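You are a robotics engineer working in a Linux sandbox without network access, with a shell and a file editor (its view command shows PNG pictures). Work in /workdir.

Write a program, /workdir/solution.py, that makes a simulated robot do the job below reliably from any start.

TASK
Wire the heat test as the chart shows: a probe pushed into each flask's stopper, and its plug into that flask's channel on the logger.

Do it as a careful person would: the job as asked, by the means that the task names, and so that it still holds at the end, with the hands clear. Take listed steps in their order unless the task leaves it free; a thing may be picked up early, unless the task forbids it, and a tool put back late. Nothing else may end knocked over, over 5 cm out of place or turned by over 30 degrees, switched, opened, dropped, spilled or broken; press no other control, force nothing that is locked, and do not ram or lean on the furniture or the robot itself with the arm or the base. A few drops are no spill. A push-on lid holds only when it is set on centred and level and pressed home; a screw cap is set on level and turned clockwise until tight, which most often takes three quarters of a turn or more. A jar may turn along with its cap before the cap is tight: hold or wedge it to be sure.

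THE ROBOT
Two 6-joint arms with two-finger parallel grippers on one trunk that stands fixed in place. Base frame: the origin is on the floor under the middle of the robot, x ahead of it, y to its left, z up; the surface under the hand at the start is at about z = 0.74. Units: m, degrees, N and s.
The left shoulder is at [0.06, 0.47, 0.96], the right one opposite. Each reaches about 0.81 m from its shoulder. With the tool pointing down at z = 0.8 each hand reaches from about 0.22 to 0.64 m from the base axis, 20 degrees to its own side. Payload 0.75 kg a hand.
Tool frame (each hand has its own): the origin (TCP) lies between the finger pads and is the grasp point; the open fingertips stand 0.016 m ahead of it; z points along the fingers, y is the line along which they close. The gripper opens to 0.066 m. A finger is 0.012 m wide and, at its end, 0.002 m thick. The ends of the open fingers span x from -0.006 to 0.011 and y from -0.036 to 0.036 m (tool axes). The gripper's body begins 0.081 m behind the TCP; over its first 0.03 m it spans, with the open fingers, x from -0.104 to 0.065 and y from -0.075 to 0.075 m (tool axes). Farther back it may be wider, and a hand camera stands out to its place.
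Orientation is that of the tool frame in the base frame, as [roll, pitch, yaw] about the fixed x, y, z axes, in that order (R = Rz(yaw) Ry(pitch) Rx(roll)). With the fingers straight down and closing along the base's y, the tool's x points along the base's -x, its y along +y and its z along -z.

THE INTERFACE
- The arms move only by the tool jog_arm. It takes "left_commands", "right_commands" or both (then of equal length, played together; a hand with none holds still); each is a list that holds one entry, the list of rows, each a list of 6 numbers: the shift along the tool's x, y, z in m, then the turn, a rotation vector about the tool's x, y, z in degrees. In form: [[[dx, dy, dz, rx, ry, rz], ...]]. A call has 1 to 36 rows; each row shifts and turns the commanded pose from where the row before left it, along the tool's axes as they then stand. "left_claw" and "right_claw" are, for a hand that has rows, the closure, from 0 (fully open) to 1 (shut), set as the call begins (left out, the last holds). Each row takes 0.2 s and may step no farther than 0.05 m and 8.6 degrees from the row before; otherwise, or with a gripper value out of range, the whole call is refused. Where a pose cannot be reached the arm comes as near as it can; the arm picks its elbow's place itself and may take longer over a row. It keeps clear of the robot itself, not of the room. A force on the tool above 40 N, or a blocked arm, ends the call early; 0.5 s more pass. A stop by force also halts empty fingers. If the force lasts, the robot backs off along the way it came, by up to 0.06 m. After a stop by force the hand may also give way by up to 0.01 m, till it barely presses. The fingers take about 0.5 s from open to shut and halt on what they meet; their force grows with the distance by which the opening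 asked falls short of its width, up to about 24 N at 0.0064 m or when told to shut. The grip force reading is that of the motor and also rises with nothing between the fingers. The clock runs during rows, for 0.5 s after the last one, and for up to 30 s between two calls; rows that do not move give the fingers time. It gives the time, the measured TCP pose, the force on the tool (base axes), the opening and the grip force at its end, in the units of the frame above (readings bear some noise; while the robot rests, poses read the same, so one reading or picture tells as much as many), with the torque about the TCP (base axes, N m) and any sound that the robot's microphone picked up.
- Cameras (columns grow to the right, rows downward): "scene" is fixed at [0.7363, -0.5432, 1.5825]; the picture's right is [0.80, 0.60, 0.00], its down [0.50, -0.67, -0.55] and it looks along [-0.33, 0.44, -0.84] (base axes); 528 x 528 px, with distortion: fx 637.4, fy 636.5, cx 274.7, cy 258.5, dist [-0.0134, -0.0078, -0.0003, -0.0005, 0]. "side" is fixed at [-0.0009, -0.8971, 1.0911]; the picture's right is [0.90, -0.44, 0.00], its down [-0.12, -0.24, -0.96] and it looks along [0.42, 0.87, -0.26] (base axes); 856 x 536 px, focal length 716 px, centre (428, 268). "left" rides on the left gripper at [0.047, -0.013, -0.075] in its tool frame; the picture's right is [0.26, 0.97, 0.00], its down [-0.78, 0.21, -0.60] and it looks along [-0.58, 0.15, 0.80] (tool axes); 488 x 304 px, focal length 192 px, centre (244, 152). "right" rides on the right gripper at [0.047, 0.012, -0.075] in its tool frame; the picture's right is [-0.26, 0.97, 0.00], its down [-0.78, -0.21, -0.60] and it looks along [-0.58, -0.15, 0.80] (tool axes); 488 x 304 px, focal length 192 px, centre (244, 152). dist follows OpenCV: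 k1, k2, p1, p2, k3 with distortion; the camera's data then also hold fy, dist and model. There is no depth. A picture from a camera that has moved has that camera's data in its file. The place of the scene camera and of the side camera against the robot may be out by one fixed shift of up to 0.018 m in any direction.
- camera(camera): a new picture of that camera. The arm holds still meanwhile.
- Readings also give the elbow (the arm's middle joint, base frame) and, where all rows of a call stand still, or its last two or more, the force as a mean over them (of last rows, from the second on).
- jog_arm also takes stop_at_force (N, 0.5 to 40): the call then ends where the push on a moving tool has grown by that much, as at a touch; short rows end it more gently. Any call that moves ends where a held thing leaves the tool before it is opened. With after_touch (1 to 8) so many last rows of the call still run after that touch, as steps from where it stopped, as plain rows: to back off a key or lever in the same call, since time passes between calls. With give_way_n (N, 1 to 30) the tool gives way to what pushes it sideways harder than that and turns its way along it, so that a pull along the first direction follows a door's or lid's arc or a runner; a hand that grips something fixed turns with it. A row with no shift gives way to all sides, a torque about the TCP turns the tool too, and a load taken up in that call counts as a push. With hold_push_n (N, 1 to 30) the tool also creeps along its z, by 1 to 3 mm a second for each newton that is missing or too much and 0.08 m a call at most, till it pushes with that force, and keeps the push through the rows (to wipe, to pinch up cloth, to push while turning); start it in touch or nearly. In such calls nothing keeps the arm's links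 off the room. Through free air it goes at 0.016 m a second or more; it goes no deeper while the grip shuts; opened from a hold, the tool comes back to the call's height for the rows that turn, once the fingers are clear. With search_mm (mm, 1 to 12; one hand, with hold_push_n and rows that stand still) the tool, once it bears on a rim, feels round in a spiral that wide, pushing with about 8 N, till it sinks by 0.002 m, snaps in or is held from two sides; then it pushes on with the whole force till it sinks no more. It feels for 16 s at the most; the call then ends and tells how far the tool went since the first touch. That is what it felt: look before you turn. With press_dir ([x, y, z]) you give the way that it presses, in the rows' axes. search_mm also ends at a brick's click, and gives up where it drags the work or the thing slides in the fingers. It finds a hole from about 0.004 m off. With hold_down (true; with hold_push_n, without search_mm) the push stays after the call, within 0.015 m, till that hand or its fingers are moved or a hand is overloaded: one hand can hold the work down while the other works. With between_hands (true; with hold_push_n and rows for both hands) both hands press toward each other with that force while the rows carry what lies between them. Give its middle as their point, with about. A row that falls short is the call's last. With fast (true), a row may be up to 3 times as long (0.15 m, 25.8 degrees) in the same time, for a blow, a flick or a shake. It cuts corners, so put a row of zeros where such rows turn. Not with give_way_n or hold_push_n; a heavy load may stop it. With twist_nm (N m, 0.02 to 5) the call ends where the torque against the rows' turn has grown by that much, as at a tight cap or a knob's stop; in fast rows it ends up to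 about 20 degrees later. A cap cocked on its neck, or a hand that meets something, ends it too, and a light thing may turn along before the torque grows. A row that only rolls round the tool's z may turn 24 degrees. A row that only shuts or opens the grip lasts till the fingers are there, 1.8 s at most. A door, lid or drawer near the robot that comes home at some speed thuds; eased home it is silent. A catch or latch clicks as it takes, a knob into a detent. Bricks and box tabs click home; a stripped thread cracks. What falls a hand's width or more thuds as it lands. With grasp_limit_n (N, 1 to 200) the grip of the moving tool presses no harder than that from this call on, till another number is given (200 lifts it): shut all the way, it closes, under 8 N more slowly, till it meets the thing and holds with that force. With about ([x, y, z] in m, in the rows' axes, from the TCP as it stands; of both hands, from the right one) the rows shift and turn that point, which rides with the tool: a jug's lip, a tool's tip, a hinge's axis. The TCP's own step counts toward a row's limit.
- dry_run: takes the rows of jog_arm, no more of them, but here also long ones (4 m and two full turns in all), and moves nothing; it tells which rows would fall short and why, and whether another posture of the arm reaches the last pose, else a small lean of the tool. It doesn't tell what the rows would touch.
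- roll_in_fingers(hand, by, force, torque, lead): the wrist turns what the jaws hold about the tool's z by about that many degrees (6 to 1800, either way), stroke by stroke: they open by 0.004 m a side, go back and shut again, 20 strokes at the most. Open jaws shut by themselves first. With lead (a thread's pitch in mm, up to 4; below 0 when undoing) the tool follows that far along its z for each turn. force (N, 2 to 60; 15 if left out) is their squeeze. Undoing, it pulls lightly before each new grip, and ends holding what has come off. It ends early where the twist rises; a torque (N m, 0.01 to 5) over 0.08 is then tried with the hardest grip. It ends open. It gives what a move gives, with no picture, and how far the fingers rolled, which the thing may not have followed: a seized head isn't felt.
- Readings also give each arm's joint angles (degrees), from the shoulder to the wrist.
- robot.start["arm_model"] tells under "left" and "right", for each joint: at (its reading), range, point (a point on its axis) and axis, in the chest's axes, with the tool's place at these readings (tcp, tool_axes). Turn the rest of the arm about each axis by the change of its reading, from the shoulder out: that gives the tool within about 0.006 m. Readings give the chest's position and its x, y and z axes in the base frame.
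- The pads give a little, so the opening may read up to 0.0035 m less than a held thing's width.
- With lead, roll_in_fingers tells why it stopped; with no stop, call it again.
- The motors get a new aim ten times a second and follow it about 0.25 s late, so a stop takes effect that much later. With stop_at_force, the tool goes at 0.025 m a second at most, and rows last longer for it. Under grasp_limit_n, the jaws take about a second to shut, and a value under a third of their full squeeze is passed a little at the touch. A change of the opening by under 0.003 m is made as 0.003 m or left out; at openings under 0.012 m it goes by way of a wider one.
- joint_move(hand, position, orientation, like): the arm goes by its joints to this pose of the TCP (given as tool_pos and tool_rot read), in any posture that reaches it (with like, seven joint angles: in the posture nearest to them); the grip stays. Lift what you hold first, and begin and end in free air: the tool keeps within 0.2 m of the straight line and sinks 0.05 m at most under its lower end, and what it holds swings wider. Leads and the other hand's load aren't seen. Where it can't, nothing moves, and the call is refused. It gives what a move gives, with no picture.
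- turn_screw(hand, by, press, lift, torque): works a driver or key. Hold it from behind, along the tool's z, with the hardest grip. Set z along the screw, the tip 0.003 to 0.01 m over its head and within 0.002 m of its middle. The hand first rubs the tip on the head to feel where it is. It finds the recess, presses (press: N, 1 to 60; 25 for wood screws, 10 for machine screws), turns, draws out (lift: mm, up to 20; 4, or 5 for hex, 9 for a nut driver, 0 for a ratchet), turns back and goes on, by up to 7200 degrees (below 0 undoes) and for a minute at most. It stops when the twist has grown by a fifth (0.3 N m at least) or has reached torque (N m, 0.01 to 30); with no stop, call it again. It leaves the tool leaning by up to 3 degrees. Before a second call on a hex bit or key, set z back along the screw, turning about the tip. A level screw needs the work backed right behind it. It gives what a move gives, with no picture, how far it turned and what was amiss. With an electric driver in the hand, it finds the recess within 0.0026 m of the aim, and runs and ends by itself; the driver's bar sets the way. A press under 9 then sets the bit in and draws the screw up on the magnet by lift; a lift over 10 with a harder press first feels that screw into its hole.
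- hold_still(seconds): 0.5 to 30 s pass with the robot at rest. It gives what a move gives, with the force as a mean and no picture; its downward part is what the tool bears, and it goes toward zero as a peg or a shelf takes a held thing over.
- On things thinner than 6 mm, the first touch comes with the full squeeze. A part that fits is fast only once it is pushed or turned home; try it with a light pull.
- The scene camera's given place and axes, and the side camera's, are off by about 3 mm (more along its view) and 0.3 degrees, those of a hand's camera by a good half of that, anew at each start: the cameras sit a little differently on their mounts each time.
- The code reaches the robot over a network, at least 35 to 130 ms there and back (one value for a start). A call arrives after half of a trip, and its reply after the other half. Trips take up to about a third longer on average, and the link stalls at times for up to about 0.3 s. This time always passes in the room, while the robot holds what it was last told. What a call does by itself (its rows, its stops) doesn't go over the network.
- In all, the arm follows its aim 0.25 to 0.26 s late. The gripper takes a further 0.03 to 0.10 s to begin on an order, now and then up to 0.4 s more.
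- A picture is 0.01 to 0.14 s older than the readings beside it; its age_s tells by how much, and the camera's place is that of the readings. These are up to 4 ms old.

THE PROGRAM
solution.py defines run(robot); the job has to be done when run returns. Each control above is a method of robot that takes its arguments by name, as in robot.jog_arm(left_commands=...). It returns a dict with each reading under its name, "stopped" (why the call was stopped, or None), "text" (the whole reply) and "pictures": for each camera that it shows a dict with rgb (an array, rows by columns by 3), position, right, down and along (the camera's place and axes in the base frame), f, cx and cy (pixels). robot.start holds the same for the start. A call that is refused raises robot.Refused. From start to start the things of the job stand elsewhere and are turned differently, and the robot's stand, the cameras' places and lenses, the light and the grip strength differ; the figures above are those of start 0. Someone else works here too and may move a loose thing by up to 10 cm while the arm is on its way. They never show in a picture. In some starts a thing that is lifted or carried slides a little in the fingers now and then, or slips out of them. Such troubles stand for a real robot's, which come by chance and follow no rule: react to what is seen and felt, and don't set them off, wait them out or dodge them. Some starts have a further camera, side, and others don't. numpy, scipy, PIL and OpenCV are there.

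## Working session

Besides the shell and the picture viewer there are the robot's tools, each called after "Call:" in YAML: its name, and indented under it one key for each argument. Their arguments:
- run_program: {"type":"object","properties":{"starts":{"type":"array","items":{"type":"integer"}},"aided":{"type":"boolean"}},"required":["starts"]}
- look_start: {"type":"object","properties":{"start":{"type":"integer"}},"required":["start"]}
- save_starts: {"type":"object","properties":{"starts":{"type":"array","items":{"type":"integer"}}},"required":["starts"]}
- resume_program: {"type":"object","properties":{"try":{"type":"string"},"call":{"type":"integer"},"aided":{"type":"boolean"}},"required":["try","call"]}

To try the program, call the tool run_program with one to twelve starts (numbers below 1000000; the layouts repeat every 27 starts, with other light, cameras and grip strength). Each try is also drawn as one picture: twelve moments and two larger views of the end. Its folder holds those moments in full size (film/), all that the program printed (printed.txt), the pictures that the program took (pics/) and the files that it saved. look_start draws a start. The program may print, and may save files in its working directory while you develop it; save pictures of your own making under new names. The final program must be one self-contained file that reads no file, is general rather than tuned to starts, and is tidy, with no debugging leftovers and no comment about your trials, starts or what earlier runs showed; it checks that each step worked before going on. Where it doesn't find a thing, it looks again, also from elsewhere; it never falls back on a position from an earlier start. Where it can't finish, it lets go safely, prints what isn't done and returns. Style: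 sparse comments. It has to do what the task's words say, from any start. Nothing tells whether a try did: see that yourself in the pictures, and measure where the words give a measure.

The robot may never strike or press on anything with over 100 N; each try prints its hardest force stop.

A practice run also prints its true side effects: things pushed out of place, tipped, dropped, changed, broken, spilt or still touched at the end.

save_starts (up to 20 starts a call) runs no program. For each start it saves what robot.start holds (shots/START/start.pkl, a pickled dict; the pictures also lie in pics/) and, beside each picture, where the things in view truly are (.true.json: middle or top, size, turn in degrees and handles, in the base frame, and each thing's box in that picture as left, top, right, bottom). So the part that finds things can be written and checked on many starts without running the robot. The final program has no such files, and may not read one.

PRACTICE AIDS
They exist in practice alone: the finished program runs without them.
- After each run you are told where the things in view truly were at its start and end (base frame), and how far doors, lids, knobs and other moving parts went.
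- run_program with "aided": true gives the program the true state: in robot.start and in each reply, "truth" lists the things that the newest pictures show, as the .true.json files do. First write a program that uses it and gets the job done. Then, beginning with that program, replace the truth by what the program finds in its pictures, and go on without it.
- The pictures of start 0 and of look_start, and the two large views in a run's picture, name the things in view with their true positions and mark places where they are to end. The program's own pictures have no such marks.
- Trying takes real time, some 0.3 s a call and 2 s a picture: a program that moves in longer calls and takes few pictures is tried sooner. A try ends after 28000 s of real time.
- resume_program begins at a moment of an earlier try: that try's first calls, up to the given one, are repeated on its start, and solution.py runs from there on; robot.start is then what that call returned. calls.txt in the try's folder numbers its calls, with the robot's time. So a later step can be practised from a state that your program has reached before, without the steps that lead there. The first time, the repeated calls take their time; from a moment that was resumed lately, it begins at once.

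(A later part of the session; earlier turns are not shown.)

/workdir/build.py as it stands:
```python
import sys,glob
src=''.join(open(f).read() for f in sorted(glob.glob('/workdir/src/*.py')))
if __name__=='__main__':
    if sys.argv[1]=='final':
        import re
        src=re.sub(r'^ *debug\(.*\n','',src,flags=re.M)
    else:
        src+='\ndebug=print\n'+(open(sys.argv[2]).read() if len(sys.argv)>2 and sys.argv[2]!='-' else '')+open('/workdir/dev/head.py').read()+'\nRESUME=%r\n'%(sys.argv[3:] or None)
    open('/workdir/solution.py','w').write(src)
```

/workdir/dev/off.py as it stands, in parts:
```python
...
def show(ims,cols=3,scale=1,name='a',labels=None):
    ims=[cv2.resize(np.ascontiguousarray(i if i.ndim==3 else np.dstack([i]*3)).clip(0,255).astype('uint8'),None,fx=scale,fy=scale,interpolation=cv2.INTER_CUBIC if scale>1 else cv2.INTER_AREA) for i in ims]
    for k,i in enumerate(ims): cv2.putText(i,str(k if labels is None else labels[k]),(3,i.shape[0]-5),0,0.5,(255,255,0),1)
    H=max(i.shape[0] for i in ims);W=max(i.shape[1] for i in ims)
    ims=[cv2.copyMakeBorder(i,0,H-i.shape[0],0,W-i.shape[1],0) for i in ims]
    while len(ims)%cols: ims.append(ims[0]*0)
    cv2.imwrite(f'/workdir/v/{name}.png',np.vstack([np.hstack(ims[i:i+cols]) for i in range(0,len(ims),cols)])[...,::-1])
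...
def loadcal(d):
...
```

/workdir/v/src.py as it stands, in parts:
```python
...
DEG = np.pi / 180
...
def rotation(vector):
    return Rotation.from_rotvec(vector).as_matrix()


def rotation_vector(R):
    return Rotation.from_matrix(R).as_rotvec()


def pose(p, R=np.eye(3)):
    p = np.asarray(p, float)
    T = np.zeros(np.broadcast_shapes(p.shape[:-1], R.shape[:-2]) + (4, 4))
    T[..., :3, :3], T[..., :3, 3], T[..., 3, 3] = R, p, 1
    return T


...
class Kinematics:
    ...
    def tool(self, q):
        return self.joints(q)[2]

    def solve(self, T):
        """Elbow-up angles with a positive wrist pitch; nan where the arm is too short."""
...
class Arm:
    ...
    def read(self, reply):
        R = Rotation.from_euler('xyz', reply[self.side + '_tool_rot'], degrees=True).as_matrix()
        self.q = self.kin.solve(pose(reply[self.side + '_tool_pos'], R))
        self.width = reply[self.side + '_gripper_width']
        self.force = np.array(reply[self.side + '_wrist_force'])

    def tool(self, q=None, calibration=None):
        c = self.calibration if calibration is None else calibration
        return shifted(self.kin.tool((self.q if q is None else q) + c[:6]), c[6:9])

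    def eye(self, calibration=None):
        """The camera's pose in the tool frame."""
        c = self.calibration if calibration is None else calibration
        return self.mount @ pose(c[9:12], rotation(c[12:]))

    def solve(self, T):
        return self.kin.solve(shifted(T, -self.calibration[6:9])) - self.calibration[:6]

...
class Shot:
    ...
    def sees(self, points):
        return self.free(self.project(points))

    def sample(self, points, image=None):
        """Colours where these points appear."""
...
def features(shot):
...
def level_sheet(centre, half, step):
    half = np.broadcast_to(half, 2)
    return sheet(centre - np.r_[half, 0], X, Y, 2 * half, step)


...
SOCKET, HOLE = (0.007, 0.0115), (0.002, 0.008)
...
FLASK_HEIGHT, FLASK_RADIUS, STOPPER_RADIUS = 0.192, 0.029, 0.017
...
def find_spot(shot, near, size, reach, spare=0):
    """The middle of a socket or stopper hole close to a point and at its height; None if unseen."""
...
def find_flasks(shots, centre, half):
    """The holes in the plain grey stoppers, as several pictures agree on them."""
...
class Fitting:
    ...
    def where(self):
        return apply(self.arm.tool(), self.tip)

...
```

View /workdir/v/a.png

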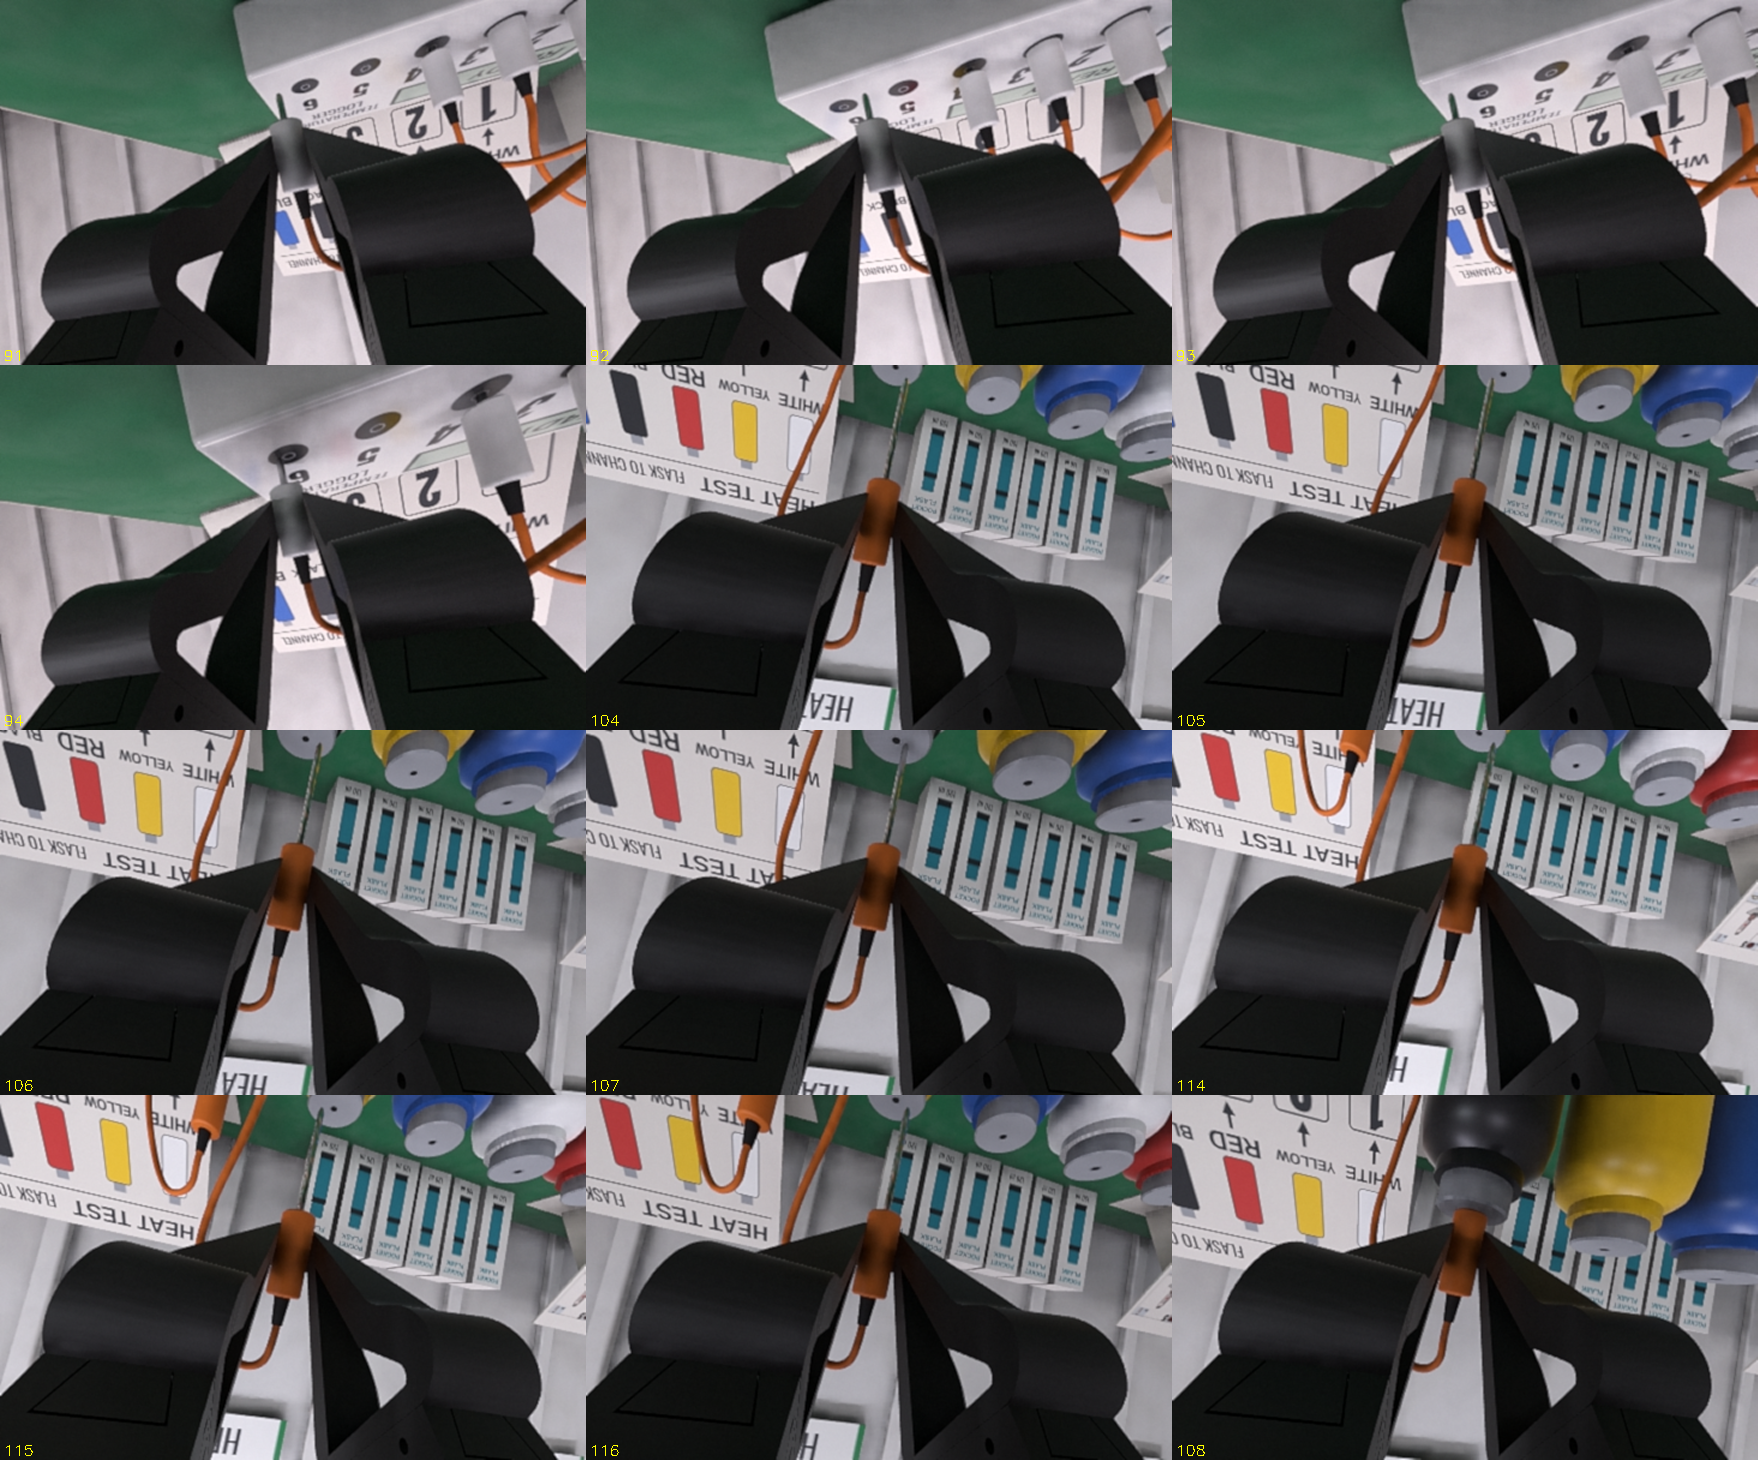

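View /workdir/runs/018_start15/film.png

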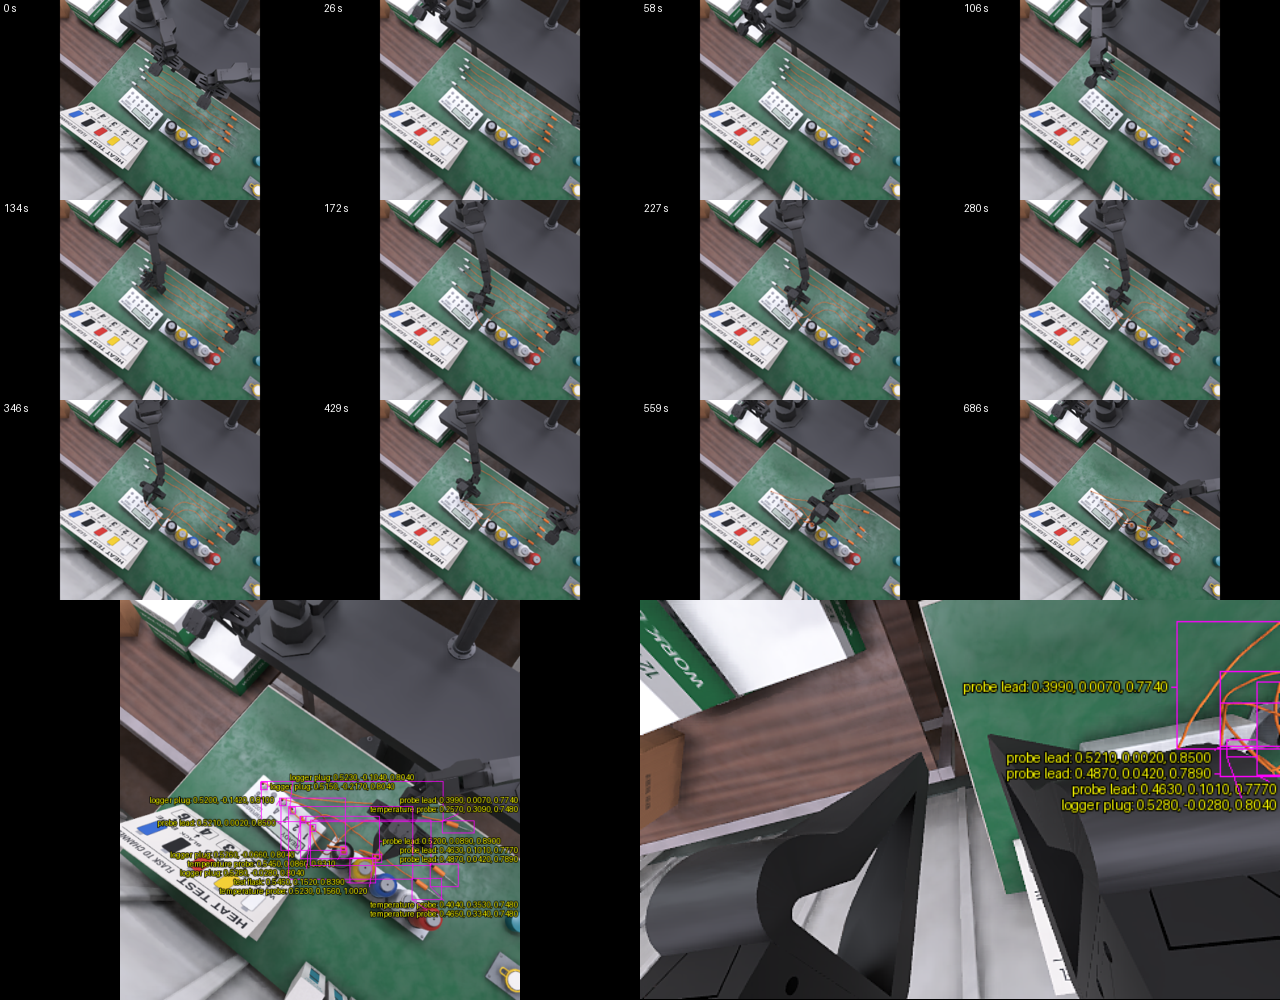

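```bash
cd /workdir && grep -n -E "short|push|entered" runs/018_start15/out.txt | cut -c1-150 | head -70; tail -5 runs/018_start15/calls.txt
```

```text
26:[c113 p42] entered at [-0.4 -1.  -2.1]
27:[c114 p42]   push [ 0.2 -0.1 -3.4] [-1.9 -1.1  6.4] [-0.  -0.1 -0. ] chest
28:[c115 p42]   push [ 0.5 -0.2 -3.7] [-3.9 -2.9  9.7] [ 0.  -0.5  0.1] chest
29:[c116 p42]   push [ 0.3 -0.2 -7.7] [-4.1 -4.5  7. ] [0.2 0.1 0. ] chest
30:[c117 p42]   push [ 0.3 -0.3 -8.3] [-7.7 -7.7 11.7] [ 0.2 -0.   0. ] chest
31:[c118 p42]   push [ 1.  -0.3 -8.9] [-12.2 -12.9  15.1] [-0.  -0.3  0.2] chest
32:[c119 p42]   push [  1.3  -0.4 -14. ] [-7.7 -9.  14. ] [ 0.2 -0.3 -0. ] heard
33:[c120 p42]   push [  1.4  -0.4 -14.1] [-5.3 -7.  18.9] [ 0.2 -0.4 -0. ] chest
34:[c121 p42]   push [  1.6  -0.4 -14.1] [-7.3 -5.  20.4] [ 0.3 -0.5 -0.1] chest
35:[c122 p43] short -0.1 shift 0.0005000000000000004
57:[c208 p55] entered at [-0.9 -0.2 -2.6]
58:[c209 p55]   push [ 0.5 -0.4 -3.4] [-7.4 -6.3  7.2] [-0.2  0.2  0.1] chest
59:[c210 p55]   push [ 1.2 -0.4 -4.1] [-4.9 -2.7  9.7] [ 0.1 -0.5  0.1] chest
60:[c211 p55]   push [ 1.  -0.5 -7.8] [-7.7 -7.1  9.7] [-0.1 -0.2  0.2] chest
61:[c212 p55]   push [ 1.2 -0.5 -9.1] [-7.1 -6.1 13. ] [-0.  -0.4  0.1] chest
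62:[c213 p55]   push [ 1.3 -0.5 -9.5] [-6.6 -4.1 13.9] [ 0.1 -0.4  0.1] chest
63:[c214 p55]   push [  1.   -0.5 -13.8] [-0.6 -1.7 10.4] [ 0.3  0.  -0. ] heard
64:[c215 p55]   push [  1.4  -0.5 -14.1] [-4.2 -5.  17. ] [-0.1 -0.5  0.1] chest
65:[c216 p55]   push [  1.4  -0.6 -14.1] [-4.  -2.4 19. ] [-0.1 -0.5  0.3] chest
66:[c217 p55]   push [  1.4  -0.6 -14.1] [-4.7 -4.6 20.5] [-0.1 -0.5  0.3] chest
67:[c218 p56] short -0.1 shift 0.0005000000000000004
87:[c275 p69] entered at [ 0.3 -0.6 -2.1]
88:[c276 p69]   push [ 0.3 -0.2 -3. ] [-7.7 -7.2 10.1] [-0.2 -0.3  0. ] chest
89:[c277 p69]   push [ 1.6 -0.3 -4.4] [-8.5 -5.7  9.9] [-0.1 -0.8  0. ] chest
90:[c278 p69]   push [ 1.5 -0.3 -8.4] [-2.7 -2.4  7.8] [0.5 0.  0. ] chest
91:[c279 p69]   push [ 1.6 -0.1 -9.2] [-5.6 -3.9 11.7] [ 0.3 -0.1  0.2] chest
92:[c280 p69]   push [  1.4  -0.2 -10. ] [-6.2 -5.8 14.1] [-0.2 -0.4 -0. ] chest
93:[c281 p69]   push [  1.7  -0.1 -14. ] [-1.4 -0.4 11.5] [ 0.2 -0.3 -0.3] heard
94:[c282 p69]   push [  1.9  -0.1 -14.2] [-5.6 -4.  17.1] [-0.  -0.4  0. ] chest
95:[c283 p69]   push [  1.9  -0.1 -14.3] [-5.8 -5.  19.2] [-0.1 -0.7  0.3] chest
96:[c284 p69]   push [  2.   -0.1 -14.3] [-9.  -8.5 21.7] [-0.1 -0.6  0.3] chest
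97:[c285 p70] short -0.3 shift 0.0005000000000000004
116:[c335 p81] entered at [ 0.5 -0.4 -2.1]
117:[c336 p81]   push [ 0.3  0.1 -4. ] [-4.1 -2.7  6.8] [-0.4 -0.3  0.1] chest
118:[c337 p81]   push [ 0.6  0.  -7.9] [-4.5 -3.2  7.7] [-0.2 -0.1  0.2] chest
119:[c338 p81]   push [ 0.7 -0.1 -9.1] [-8.2 -5.7 11.1] [ 0.  -0.2 -0. ] chest
120:[c339 p81]   push [ 1.5 -0.2 -9.6] [-10.2  -7.   15.6] [ 0.1 -0.5  0. ] chest
121:[c340 p81]   push [ 1.5 -0.2 -9.7] [-13.7 -10.2  18. ] [ 0.  -0.4  0.1] chest
122:[c341 p81]   push [ 1.8 -0.3 -9.8] [-16.6 -10.9  21.8] [ 0.2 -0.4  0.1] chest
123:[c342 p81]   push [ 1.9 -0.3 -9.8] [-14.6 -10.7  22.8] [ 0.2 -0.2 -0.2] chest
124:[c343 p81]   push [  2.   -0.3 -10. ] [-12.9  -9.   25.1] [ 0.2 -0.5 -0.2] chest
125:[c344 p81]   push [  2.   -0.2 -10.1] [-11.6  -9.4  26.6] [ 0.1 -0.5 -0. ] chest
126:[c345 p81]   push [  2.3  -0.3 -10. ] [-12.6 -10.5  30.2] [ 0.3 -0.4 -0.1] chest
127:[c346 p81]   push [  2.4  -0.3 -10.1] [-12.1 -10.8  32.3] [ 0.4 -0.4 -0.1] chest
128:[c347 p82] short 3.9 shift 0.0012500000000000011
146:[c403 p95] entered at [ 0.4 -0.  -3.6]
147:[c404 p95]   push [ 0.1 -0.1 -7.2] [-9.5 -6.  10.9] [ 0.1  0.  -0. ] chest
148:[c405 p95]   push [ 0.7 -0.3 -8.8] [-11.8  -7.5  13.9] [-0.1 -0.3  0.2] chest
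149:[c406 p95]   push [ 1.4 -0.2 -9.9] [-13.8  -7.5  14.1] [-0.1 -0.4 -0. ] chest
150:[c407 p95]   push [  1.1  -0.1 -13.9] [-6.3 -3.2 14.6] [ 0.1 -0.4 -0.1] heard
151:[c408 p95]   push [  1.3  -0.3 -14.1] [-11.8  -7.1  20.4] [-0.1 -0.3  0.4] chest
152:[c409 p96] short -0.1 shift 0.0007500000000000007
175:[c531 p108] entered at [-3.6 -1.6 -3. ]
176:[c532 p108]   push [-0.6 -0.1 -9.9] [ 0.9 -0.3  1.8] [-0.3  0.2  0.4] chest
177:[c533 p108]   push [ -0.5   0.2 -16.6] [0.3 0.  2.1] [0.  0.3 0.1] chest
178:[c534 p108]   push [  0.7  -0.4 -19.6] [ 0.3 -0.2  3.5] [ 0.4 -0.1 -0.4] chest
179:[c535 p108]   push [  1.8  -0.4 -21.2] [ 0.3 -1.2  5.8] [ 0.1 -0.6 -0.3] chest
180:[c536 p108]   push [  0.5   0.3 -26.8] [ 1.6 -1.2  4.9] [-0.1 -0.1  0.1] chest
181:[c537 p108]   push [  0.5   0.2 -29.1] [ 0.6 -0.5  7.1] [ 0.1 -0.3 -0.4] chest
182:[c538 p108]   push [ -0.1   0.7 -33.3] [0.9 0.2 5.4] [-0.1  0.3  0.1] chest
183:[c539 p108]   push [ -0.1   0.5 -40.7] [ 1.8 -0.8  5.8] [-0.1  0.2  0.3] chest
184:[c540 p108]   push [ -0.2   0.5 -48. ] [ 2.7 -0.3  4.4] [0.1 0.3 0.2] chest
185:[c541 p108]   push [  1.3  -0.  -50.7] [ 0.8 -0.9 10.7] [ 0.4 -0.5 -0.2] heard
186:[c542 p108]   push [  2.3  -0.8 -50.3] [-0.1  0.1 13. ] [ 0.1 -0.7 -0.7] chest
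187:[c543 p108]   push [  1.2  -0.6 -50.4] [-3.1  5.  11.5] [-0.2 -0.2 -0.3] chest
188:[c544 p108]   push [  1.2  -0.5 -50.4] [-1.5  1.7 15.5] [-0.4 -0.2 -0. ] chest
189:[c545 p108]   push [  1.5  -0.5 -50.4] [ 0.6  0.5 16.8] [-0.4 -0.6  0.3] chest
190:[c546 p108]   push [  2.   -1.2 -50.6] [-0.5 -1.3 18.6] [-0.4 -0.6 -0. ] chest
191:[c547 p108]   push [  1.9  -0.6 -50.8] [-1.8  2.4 21.2] [-0.1 -0.5 -0.3] chest
192:[c548 p109] short -0.8 shift 0.0010000000000000009
571 682.7 s camera
572 684.0 s jog_arm
573 684.1 s camera
574 685.4 s jog_arm
575 685.5 s camera
```

```bash
cd /workdir && cat dev/t3.py | head -30; cat > dev/t11.py <<'E'
exec(open('/workdir/dev/off.py').read())
r,arms,shots=loadcal('18')
def jac(arm,q):
    T=arm.kin.tool(q); J=[]
    for e in np.eye(6):
        T2=arm.kin.tool(q+1e-5*e); J.append(np.r_[T2[:3,3]-T[:3,3],rotation_vector(T2[:3,:3]@T[:3,:3].T)]/1e-5)
    return np.array(J).T
for arm in arms:
    arm.read(r.start); cmd=arm.kin.tool(arm.q); D=[];Tq=[];idx=[]
    for i,(name,kw,rep) in enumerate(r.log):
        if name=='jog_arm' and arm.side+'_commands' in kw:
            for row in kw[arm.side+'_commands'][0]: cmd=cmd@pose(row[:3],rotation(np.array(row[3:])*DEG))
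            arm.read(rep); aim=arm.kin.solve(cmd)
            W=np.r_[rep[arm.side+'_wrist_force'],rep[arm.side+'_ft_torque']]
            D.append(aim-arm.q); Tq.append(-jac(arm,arm.q).T@W); idx.append(i+1)
    D=np.array(D);Tq=np.array(Tq);idx=np.array(idx)
    dD=np.diff(D,axis=0);dT=np.diff(Tq,axis=0)
    print(arm.side,len(D))
    for j in range(6):
        k=np.polyfit(Tq[:,j],D[:,j]/DEG,1); res=D[:,j]/DEG-np.polyval(k,Tq[:,j])
        print(j,'deg/Nm %.3f off %.2f res %.2f  tau sd %.2f max %.2f'%(k[0],k[1],res.std(),Tq[:,j].std(),abs(Tq[:,j]).max()))
    if arm.side=='right':
        for i in list(range(330,349)):
            m=np.flatnonzero(idx==i)
            if len(m): print(i,(D[m[0]]/DEG).round(2),Tq[m[0]].round(2))
print(r.log[118][2]['text'])
E
python3 dev/t11.py
```

```text
exec(open('/workdir/dev/off.py').read())
def track(d):
    r=Replay(d); arms={s:Arm(r,s) for s in('left','right')}
    cmd={s:arms[s].kin.tool(arms[s].q) for s in arms}; out=[]
    for i,(name,kw,rep) in enumerate(r.log):
        if name!='jog_arm' or isinstance(rep,str): continue
        for s,a in arms.items():
            rows=kw.get(s+'_commands')
            if rows is None: continue
            q0=a.q.copy(); aim0=a.kin.solve(cmd[s])
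            for row in rows[0]: cmd[s]=cmd[s]@pose(row[:3],rotation(np.radians(row[3:])))
            a.read(rep); out.append(dict(i=i,side=s,aim0=aim0,aim=a.kin.solve(cmd[s]),q0=q0,q=a.q.copy(),n=len(rows[0]),F=a.force.copy(),t=rep['clock'],arm=a))
            if rep['stopped']: cmd[s]=a.kin.tool(a.q)
    return out
if __name__=='__main__':
    np.set_printoptions(precision=2,suppress=True,linewidth=220,sign=' ',floatmode='fixed')
    for o in track(sys.argv[1]):
        if int(sys.argv[2])<=o['i']<int(sys.argv[3]):
            print(o['i'],o['n'],'da',(o['aim']-o['aim0'])/DEG,'dq',(o['q']-o['q0'])/DEG,'lead',(o['aim']-o['q'])/DEG)
left 165
0 deg/Nm 0.047 off -0.13 res 0.18  tau sd 0.55 max 1.29
1 deg/Nm 0.248 off -0.37 res 0.59  tau sd 2.25 max 12.89
2 deg/Nm 0.244 off 0.39 res 0.33  tau sd 1.65 max 7.70
3 deg/Nm 0.672 off 0.45 res 0.29  tau sd 0.46 max 2.58
4 deg/Nm -0.071 off -0.22 res 0.29  tau sd 0.78 max 1.64
5 deg/Nm 1.268 off -0.47 res 0.31  tau sd 0.04 max 0.16
right 293
0 deg/Nm 0.262 off -0.09 res 0.26  tau sd 0.58 max 3.68
1 deg/Nm 0.253 off -0.14 res 0.55  tau sd 2.96 max 15.14
2 deg/Nm 0.256 off 0.08 res 0.30  tau sd 1.42 max 4.78
3 deg/Nm 0.737 off -0.40 res 0.44  tau sd 0.34 max 1.49
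4 deg/Nm 0.223 off 0.01 res 0.35  tau sd 0.96 max 3.46
5 deg/Nm 2.429 off 0.24 res 0.45  tau sd 0.06 max 0.22
330 [-0.05 -1.37 -0.25 -0.14 -0.02 -0.26] [-0.28 -1.85 -0.41 -0.13  0.33  0.01]
331 [-0.28  0.46  0.35 -0.23 -0.09 -0.12] [ 0.3   1.09  0.86  0.14 -0.23 -0.07]
332 [-0.33  0.54  0.15  0.23 -0.07 -0.42] [ 0.47  1.58  1.02  0.19 -0.37 -0.08]
333 [-0.4   0.38 -0.62  0.   -0.1  -0.7 ] [ 0.62  0.21 -1.36 -0.38 -0.81 -0.08]
334 [-0.34  0.51 -0.54 -0.3   0.06 -0.46] [ 0.54  0.92 -1.43 -0.4  -1.02 -0.06]
335 [-0.39  0.54  0.18 -0.42 -0.05 -0.11] [-0.18  2.37 -0.17 -0.04 -0.64  0.02]
336 [-0.51  0.68  0.24 -0.49 -0.48  0.35] [ 0.1   2.91  0.38  0.08 -0.89 -0.02]
337 [-0.51  0.61  0.31 -0.29 -0.57  0.48] [ 0.17  3.29  0.42  0.11 -0.99  0.  ]
338 [-0.5   0.97  0.36 -0.71 -0.69  0.81] [ 0.07  4.43 -0.1  -0.03 -1.37  0.01]
339 [-0.45  1.27  0.26 -0.   -0.82  0.26] [ 0.08  6.49  0.46  0.15 -1.87  0.05]
340 [-0.38  1.62 -0.36  0.29 -0.97  0.27] [ 0.37  7.12 -0.42  0.13 -2.53  0.16]
341 [-0.23  1.97 -0.32  0.49 -0.92  0.41] [-0.11  8.78 -0.14  0.09 -2.8   0.1 ]
342 [-0.13  2.28  0.23 -0.1  -0.82  1.07] [ 0.09  9.76  0.91  0.52 -2.58  0.18]
343 [-0.09  2.54  0.51  0.08 -1.2   0.88] [ 0.08 11.22  2.32  0.7  -2.65  0.1 ]
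344 [-0.03  2.82  0.64  0.45 -1.4   0.89] [ 0.66 12.26  3.14  1.11 -3.03  0.18]
345 [ 0.11  3.13  0.82  0.48 -1.44  0.98] [ 0.94 13.89  3.63  1.21 -3.46  0.19]
346 [ 0.28  3.43  0.94  0.68 -1.36  0.87] [ 1.16 15.14  4.42  1.29 -3.43  0.09]
348 [-0.26 -0.13  0.02 -0.43  0.    0.26] [ 0.06  0.77 -0.4   0.   -0.3   0.06]
clock: 174.5
left_tool_pos: [0.3343, 0.3231, 0.9644]
left_tool_rot: [-178.6, -13.0, 173.7]
left_wrist_force: [0.7, -2.2, -1.8]
left_ft_torque: [-0.01, -0.01, 0.04]
left_gripper_width: 0.066
left_grasp_force: 0.0
left_joint angles: [24.7, 1.7, 0.0, 107.6, 5.4, 82.7, 17.3]
left_elbow: [0.1221, 0.4409, 1.2578]
right_tool_pos: [0.5242, -0.0382, 0.8092]
right_tool_rot: [176.5, 50.1, -170.5]
right_wrist_force: [-7.7, -9.0, 14.0]
right_ft_torque: [0.0, 0.03, 0.12]
right_gripper_width: 0.0126
right_grasp_force: 33.0
right_joint angles: [51.3, 48.3, 0.0, 78.1, -71.8, 29.3, 98.3]
right_elbow: [0.2249, -0.264, 1.1151]
right joints allow a turn about the tool's z of: [70.0, -270.0]
chest position: [-0.0004, -0.0001, 0.96]
chest axes: [[1.0, 0.0, 0.0004], [0.0, 1.0, 0.0001], [-0.0004, -0.0001, 1.0]]
heard: snap
```

```bash
cd /workdir && cat > dev/t11.py <<'E'
exec(open('/workdir/dev/off.py').read())
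r,arms,shots=loadcal('18')
def jac(arm,q):
    T=arm.kin.tool(q); J=[]
    for e in np.eye(6):
        T2=arm.kin.tool(q+1e-5*e); J.append(np.r_[T2[:3,3]-T[:3,3],rotation_vector(T2[:3,:3]@T[:3,:3].T)]/1e-5)
    return np.array(J).T
for arm in arms:
    arm.read(r.start); cmd=arm.kin.tool(arm.q); D=[];Tq=[];idx=[];F=[]
    for i,(name,kw,rep) in enumerate(r.log):
        if name=='jog_arm' and arm.side+'_commands' in kw:
            for row in kw[arm.side+'_commands'][0]: cmd=cmd@pose(row[:3],rotation(np.array(row[3:])*DEG))
            arm.read(rep); aim=arm.kin.solve(cmd)
            W=np.r_[rep[arm.side+'_wrist_force'],rep[arm.side+'_ft_torque']]
            D.append(aim-arm.q); Tq.append(-jac(arm,arm.q).T@W); idx.append(i+1);F.append(W[2])
    D=np.array(D)/DEG;Tq=np.array(Tq);idx=np.array(idx);F=np.array(F)
    pairs=[(i,j) for i in range(len(F)) for j in range(i-8,i+3) if F[i]>10 and 0<=j<len(F) and F[j]<F[i]-6 and abs(idx[i]-idx[j])<12]
    i,j=np.array(pairs).T
    dD,dT=D[i]-D[j],Tq[i]-Tq[j]
    print(arm.side,len(i),'deg/Nm',(dD*dT).sum(0)/(dT*dT).sum(0),'rms tau',np.sqrt((dT**2).mean(0)))
    q=arm.kin.solve(arm.kin.tool(arm.q))
# flex under load
for k in (42,55,69,81,95,108):
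    s=shots[k]; ref=[shots[k+1],shots[k-2],shots[k-3],shots[k-4]]
    arm=s.arm
    fs=features(s); A=[];B=[];O=[]
    for t in ref:
        ft=features(t); gap=np.sqrt(np.maximum(2-2*fs[1]@ft[1].T,0)); best=gap.argmin(1); two=np.partition(gap,1,axis=1); g=two[:,0]<0.75*two[:,1]
        A.append(fs[0][g]);B.append(ft[0][best[g]]@t.pose[:3,:3].T);O.append(np.tile(t.origin,(g.sum(),1)))
    A,B,O=map(np.vstack,(A,B,O))
    def miss(x):
        R=rotation(x[:3])@s.pose[:3,:3]; u=A@R.T; base=O-(s.origin+x[3:]); ac=np.cross(base,u),np.cross(base,B)
        return np.r_[192*(ac[0]*B).sum(1)/np.hypot(*map(length,ac)),x[3:]/0.004]
    f=least_squares(miss,np.zeros(6),loss='cauchy',f_scale=0.7,x_scale=[.01]*3+[.001]*3)
    W=r.log[s.call-1][2][arm.side+'_wrist_force']
    print(k,len(A),W,'rot deg',(f.x[:3]/DEG).round(2),'mm',(f.x[3:]*1e3).round(1),'med',np.median(abs(miss(f.x))).round(2),np.median(abs(miss(0*f.x))).round(2))
E
python3 dev/t11.py
```

```text
left 35 deg/Nm [-0.0037  0.1932  0.1448  0.9595  0.066   2.3284] rms tau [0.75   6.8173 4.0818 1.3058 0.4738 0.1132]
right 197 deg/Nm [0.1636 0.2058 0.1886 0.968  0.3859 3.2414] rms tau [0.6051 6.213  2.5491 0.6998 1.3293 0.1107]
42 47 [-7.3, -5.0, 20.4] rot deg [-0.34  0.35 -0.38] mm [-1.   0.6  1.6] med 0.44 0.66
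55 16 [-4.7, -4.6, 20.5] rot deg [ 1.27  7.45 -4.18] mm [-1.7  3.  11.2] med 0.75 1.99
69 14 [-9.0, -8.5, 21.7] rot deg [-2.81  8.47 -0.68] mm [25.7 -1.4 -0.4] med 0.36 13.85
81 30 [-12.1, -10.8, 32.3] rot deg [-2.76  0.4  -0.56] mm [1.8 4.7 3.6] med 0.06 16.44
95 17 [-11.8, -7.1, 20.4] rot deg [2.98 1.65 1.34] mm [-9.9 -1.6  2.7] med 1.41 5.12
108 205 [-1.8, 2.4, 21.2] rot deg [-0.14  0.12 -0.16] mm [-0.3  1.2  0.4] med 0.08 0.22
```

```bash
cd /workdir && cat > dev/t12.py <<'E'
exec(open('/workdir/dev/off.py').read())
r,arms,shots=loadcal('18')
print(r.log[118][2].keys())
holes=sorted(find_flasks(shots[:26], np.array([0.54, 0.22, 0.74 + FLASK_HEIGHT]), (0.16, 0.36)),key=lambda h:h[1]); print(np.array(holes))
ims=[]
for k,h in [(104,0),(105,0),(106,0),(107,0),(114,1),(115,1),(116,1)]:
    pts=level_sheet(holes[h],0.025,0.0002); s=shots[k]
    im=np.where(s.sees(pts)[...,None],s.sample(pts),0)[::-1,::-1].copy()
    sp=find_spot(s,holes[h],HOLE,0.009,3)
    if sp is not None:
        o=(sp-holes[h])/0.0002; cv2.drawMarker(im,(int(125-o[1]),int(125-o[0])),(255,0,0),0,9)
    ims.append(im)
show(ims,4,1.2)
E
python3 dev/t12.py
```

```text
dict_keys(['stopped', 'text', 'clock', 'left_tool_pos', 'left_tool_rot', 'left_wrist_force', 'left_ft_torque', 'left_gripper_width', 'left_grasp_force', 'left_joint angles', 'left_elbow', 'right_tool_pos', 'right_tool_rot', 'right_wrist_force', 'right_ft_torque', 'right_gripper_width', 'right_grasp_force', 'right_joint angles', 'right_elbow', "right joints allow a turn about the tool's z of", 'chest position', 'chest axes', 'heard', 'truth', 'pictures'])
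holes [0.167, 0.162, 0.159, 0.157, 0.146, 0.069, 0.061, 0.059]
[[0.545  0.0868 0.9352]
 [0.545  0.1527 0.9353]
 [0.5454 0.2188 0.9351]
 [0.5449 0.285  0.9353]
 [0.5447 0.3511 0.9356]]
```

View /workdir/v/a.png

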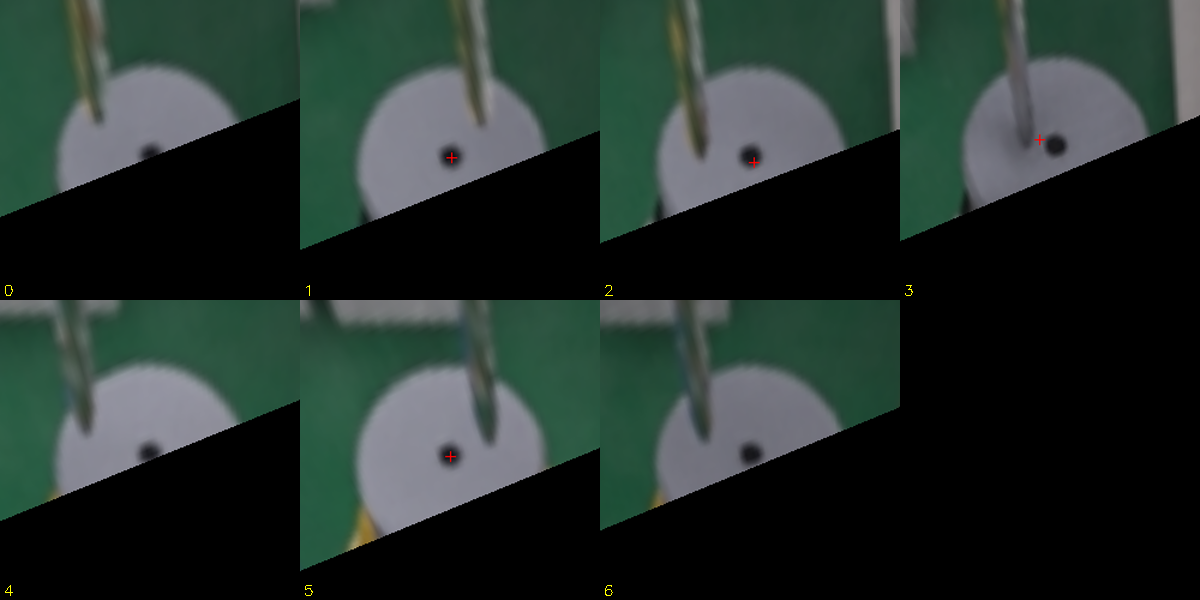

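```bash
cd /workdir && cat src/d_read.py; ls shots | head -40 | tr '\n' ' '; ls dev
```

```text
def find_chart(points, logger):
    """Foot and normal of the leaning card behind the logger, from triangulated features."""
    local = apply(inverse(logger), points)
    points = points[(abs(local - [0.22, 0, 0.11]) < [0.18, 0.35, 0.14]).all(1)]
    if len(points) < 40:
        raise Trouble('the chart was not found')
    picks = points[np.random.default_rng(0).integers(len(points), size=(2000, 3))]
    normals = unit(np.cross(picks[:, 1] - picks[:, 0], picks[:, 2] - picks[:, 0]) + 1e-12)
    normals *= -np.sign(normals[:, :1])
    on = abs(points @ normals.T - (picks[:, 0] * normals).sum(1)) < 0.003
    card = points[on[:, (on.sum(0) * (normals[:, 0] < -0.6) * (normals[:, 2] > 0.2)).argmax()]]
    middle = card.mean(0)
    normal = np.linalg.svd(card - middle, full_matrices=False)[2][2]
    normal *= -np.sign(normal[0])
    down = np.cross(unit(np.cross(Z, normal)), normal)
    return middle + down * (logger[2, 3] - LOGGER_HEIGHT - middle[2]) / down[2], normal


def ink_of(rgb, size):
    """0 on the paper, near 1 on print narrower than size."""
    grey = np.nan_to_num(rgb.max(-1))
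    paper = ndimage.uniform_filter(ndimage.grey_closing(grey, size), size // 2)
    return np.clip(1 - grey / (paper + 1), 0, 1)


def glyph(ink, blob):
    """A digit's picture, brought to a standard place and size."""
    ink = ndimage.binary_dilation(blob, iterations=2) * ramp(ink / np.percentile(ink[blob], 85), 0.25, 0.9)
    places = np.dstack(np.mgrid[:ink.shape[0], :ink.shape[1]])
    middle = np.tensordot(ink, places, 2) / ink.sum()
    spread = np.sqrt(np.tensordot(ink, (places - middle) ** 2, 2) / ink.sum())
    grid = np.dstack(np.mgrid[-2.1:2.1:42j, -2.4:2.4:28j]) * spread + middle
    picture = ndimage.map_coordinates(ink, np.moveaxis(grid, -1, 0), order=1)
    return unit((ndimage.gaussian_filter(picture, 1.3) - ndimage.gaussian_filter(picture, 5)).ravel())


def socket_labels(shots, logger, sockets):
    labels = []
    back, right = logger[:3, 0], -logger[:3, 1]
    for socket in sockets:
        ink = ink_of(mosaic(shots, sheet(socket + 0.048 * back - 0.015 * right, -back, right, (0.037, 0.03), 0.0005), 3), 30)
        blobs, count = ndimage.label(ink > 0.5 * ink[12:-12].max())
        if not count:
            raise Trouble("the logger's labels were not legible")
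        labels.append(glyph(ink, blobs == 1 + np.bincount(blobs[12:-12].ravel(), minlength=count + 1)[1:].argmax()))
    return np.array(labels)


def chart_columns(shots, foot, normal):
    """For each column of the chart, its large digit and the colour of the flask drawn above it."""
    right = unit(np.cross(Z, normal))
    down = np.cross(right, normal)
    rgb = mosaic(shots, sheet(foot - 0.3 * down - 0.4 * right, down, right, (0.3, 0.8), 0.001), 3)
    ink = ink_of(rgb, 24)
    blobs, _ = ndimage.label(ndimage.binary_opening(ink > 0.42, np.ones((2, 2))))
    columns = []
    for k, (rows, cols) in enumerate(ndimage.find_objects(blobs), 1):
        height, width = rows.stop - rows.start, cols.stop - cols.start
        row, col = (rows.start + rows.stop) // 2, (cols.start + cols.stop) // 2
        if not (34 < height < 54 and 10 < width < 36 and 200 < row < 275 and 40 < col < 760):
            continue
        paper = np.median(rgb[row - 70:row - 38, col - 30:col + 30], (0, 1))
        icon = np.median(rgb[row - 145:row - 105, col - 7:col + 8], (0, 1))
        if (blobs[rows, cols] == k).mean() > 0.35 and paper.min() > 0.75 * paper.max() and np.isfinite(icon).all():
            columns.append((row, glyph(ink, blobs == k), icon / paper))
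    line = np.median([row for row, _, _ in columns] or 0)
    return [column[1:] for column in columns if abs(column[0] - line) < 10]


def flask_colour(shots, hole):
    colours = []
    for shot in shots:
        facing = unit((shot.origin - hole) * [1, 1, 0])
        points = hole + FLASK_RADIUS * facing - np.linspace(0.04, 0.09, 6)[:, None] * Z
        if facing[0] < -0.55 and 0.07 < length((shot.origin - hole)[:2]) < 0.4 and shot.sees(points).all():
            colours.append(shot.sample(points))
    if not colours:
        raise Trouble("a flask's colour was not seen")
    return np.median(np.vstack(colours), 0)


def colour_marks(colours):
    colours = np.array(colours) / np.max(colours) + 0.06
    light = np.log(colours.max(1, keepdims=True))
    return np.hstack([colours / colours.sum(1, keepdims=True), 0.15 * (light - light.mean())])


def pair_up(cost):
    """The cheapest column for each row, and how much dearer any other choice would be."""
    rows, columns = linear_sum_assignment(cost)
    others = []
    for i, j in zip(rows, columns):
        barred = cost.copy()
        barred[i, j] = 1e3
        others.append(barred[linear_sum_assignment(barred)].sum())
    return columns, min(others) - cost[rows, columns].sum()


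def read_chart(shots, room):
    """Pairs of a socket's index and the index of the flask that belongs to it."""
    columns = chart_columns(shots, *room.chart)
    if len(columns) != len(room.holes) or not columns:
        raise Trouble(f'{len(columns)} entries were seen on the chart, and {len(room.holes)} flasks')
    digits, icons = zip(*columns)
    likeness = np.array(digits) @ socket_labels(shots, room.logger_frame(), room.sockets).T
    sockets, digit_margin = pair_up(1 - likeness)
    flasks, colour_margin = pair_up(length(
        colour_marks(icons)[:, None] - colour_marks([flask_colour(shots, hole) for hole in room.holes])))
    debug('chart', likeness[np.arange(len(sockets)), sockets].round(2), round(digit_margin, 2), round(colour_margin, 2))
    if digit_margin < 0.05 or colour_margin < 0.1:
        raise Trouble('the chart was not clearly legible')
    return sorted(zip(sockets, flasks))
0 1 10 11 12 13 14 15 16 17 18 19 2 20 21 22 23 24 25 26 3 4 5 6 7 8 9 __pycache__
ba.py
camfit.py
crop.py
e1.py
e2.py
e3.py
e4.py
e5.py
e6.py
e7.py
errfit.py
errfit2.py
head.py
lib0.py
mont.py
mount.py
off.py
ortho.py
t1.py
t10.py
t11.py
t12.py
t2.py
t3.py
t4.py
t_find.py
t_read.py
```

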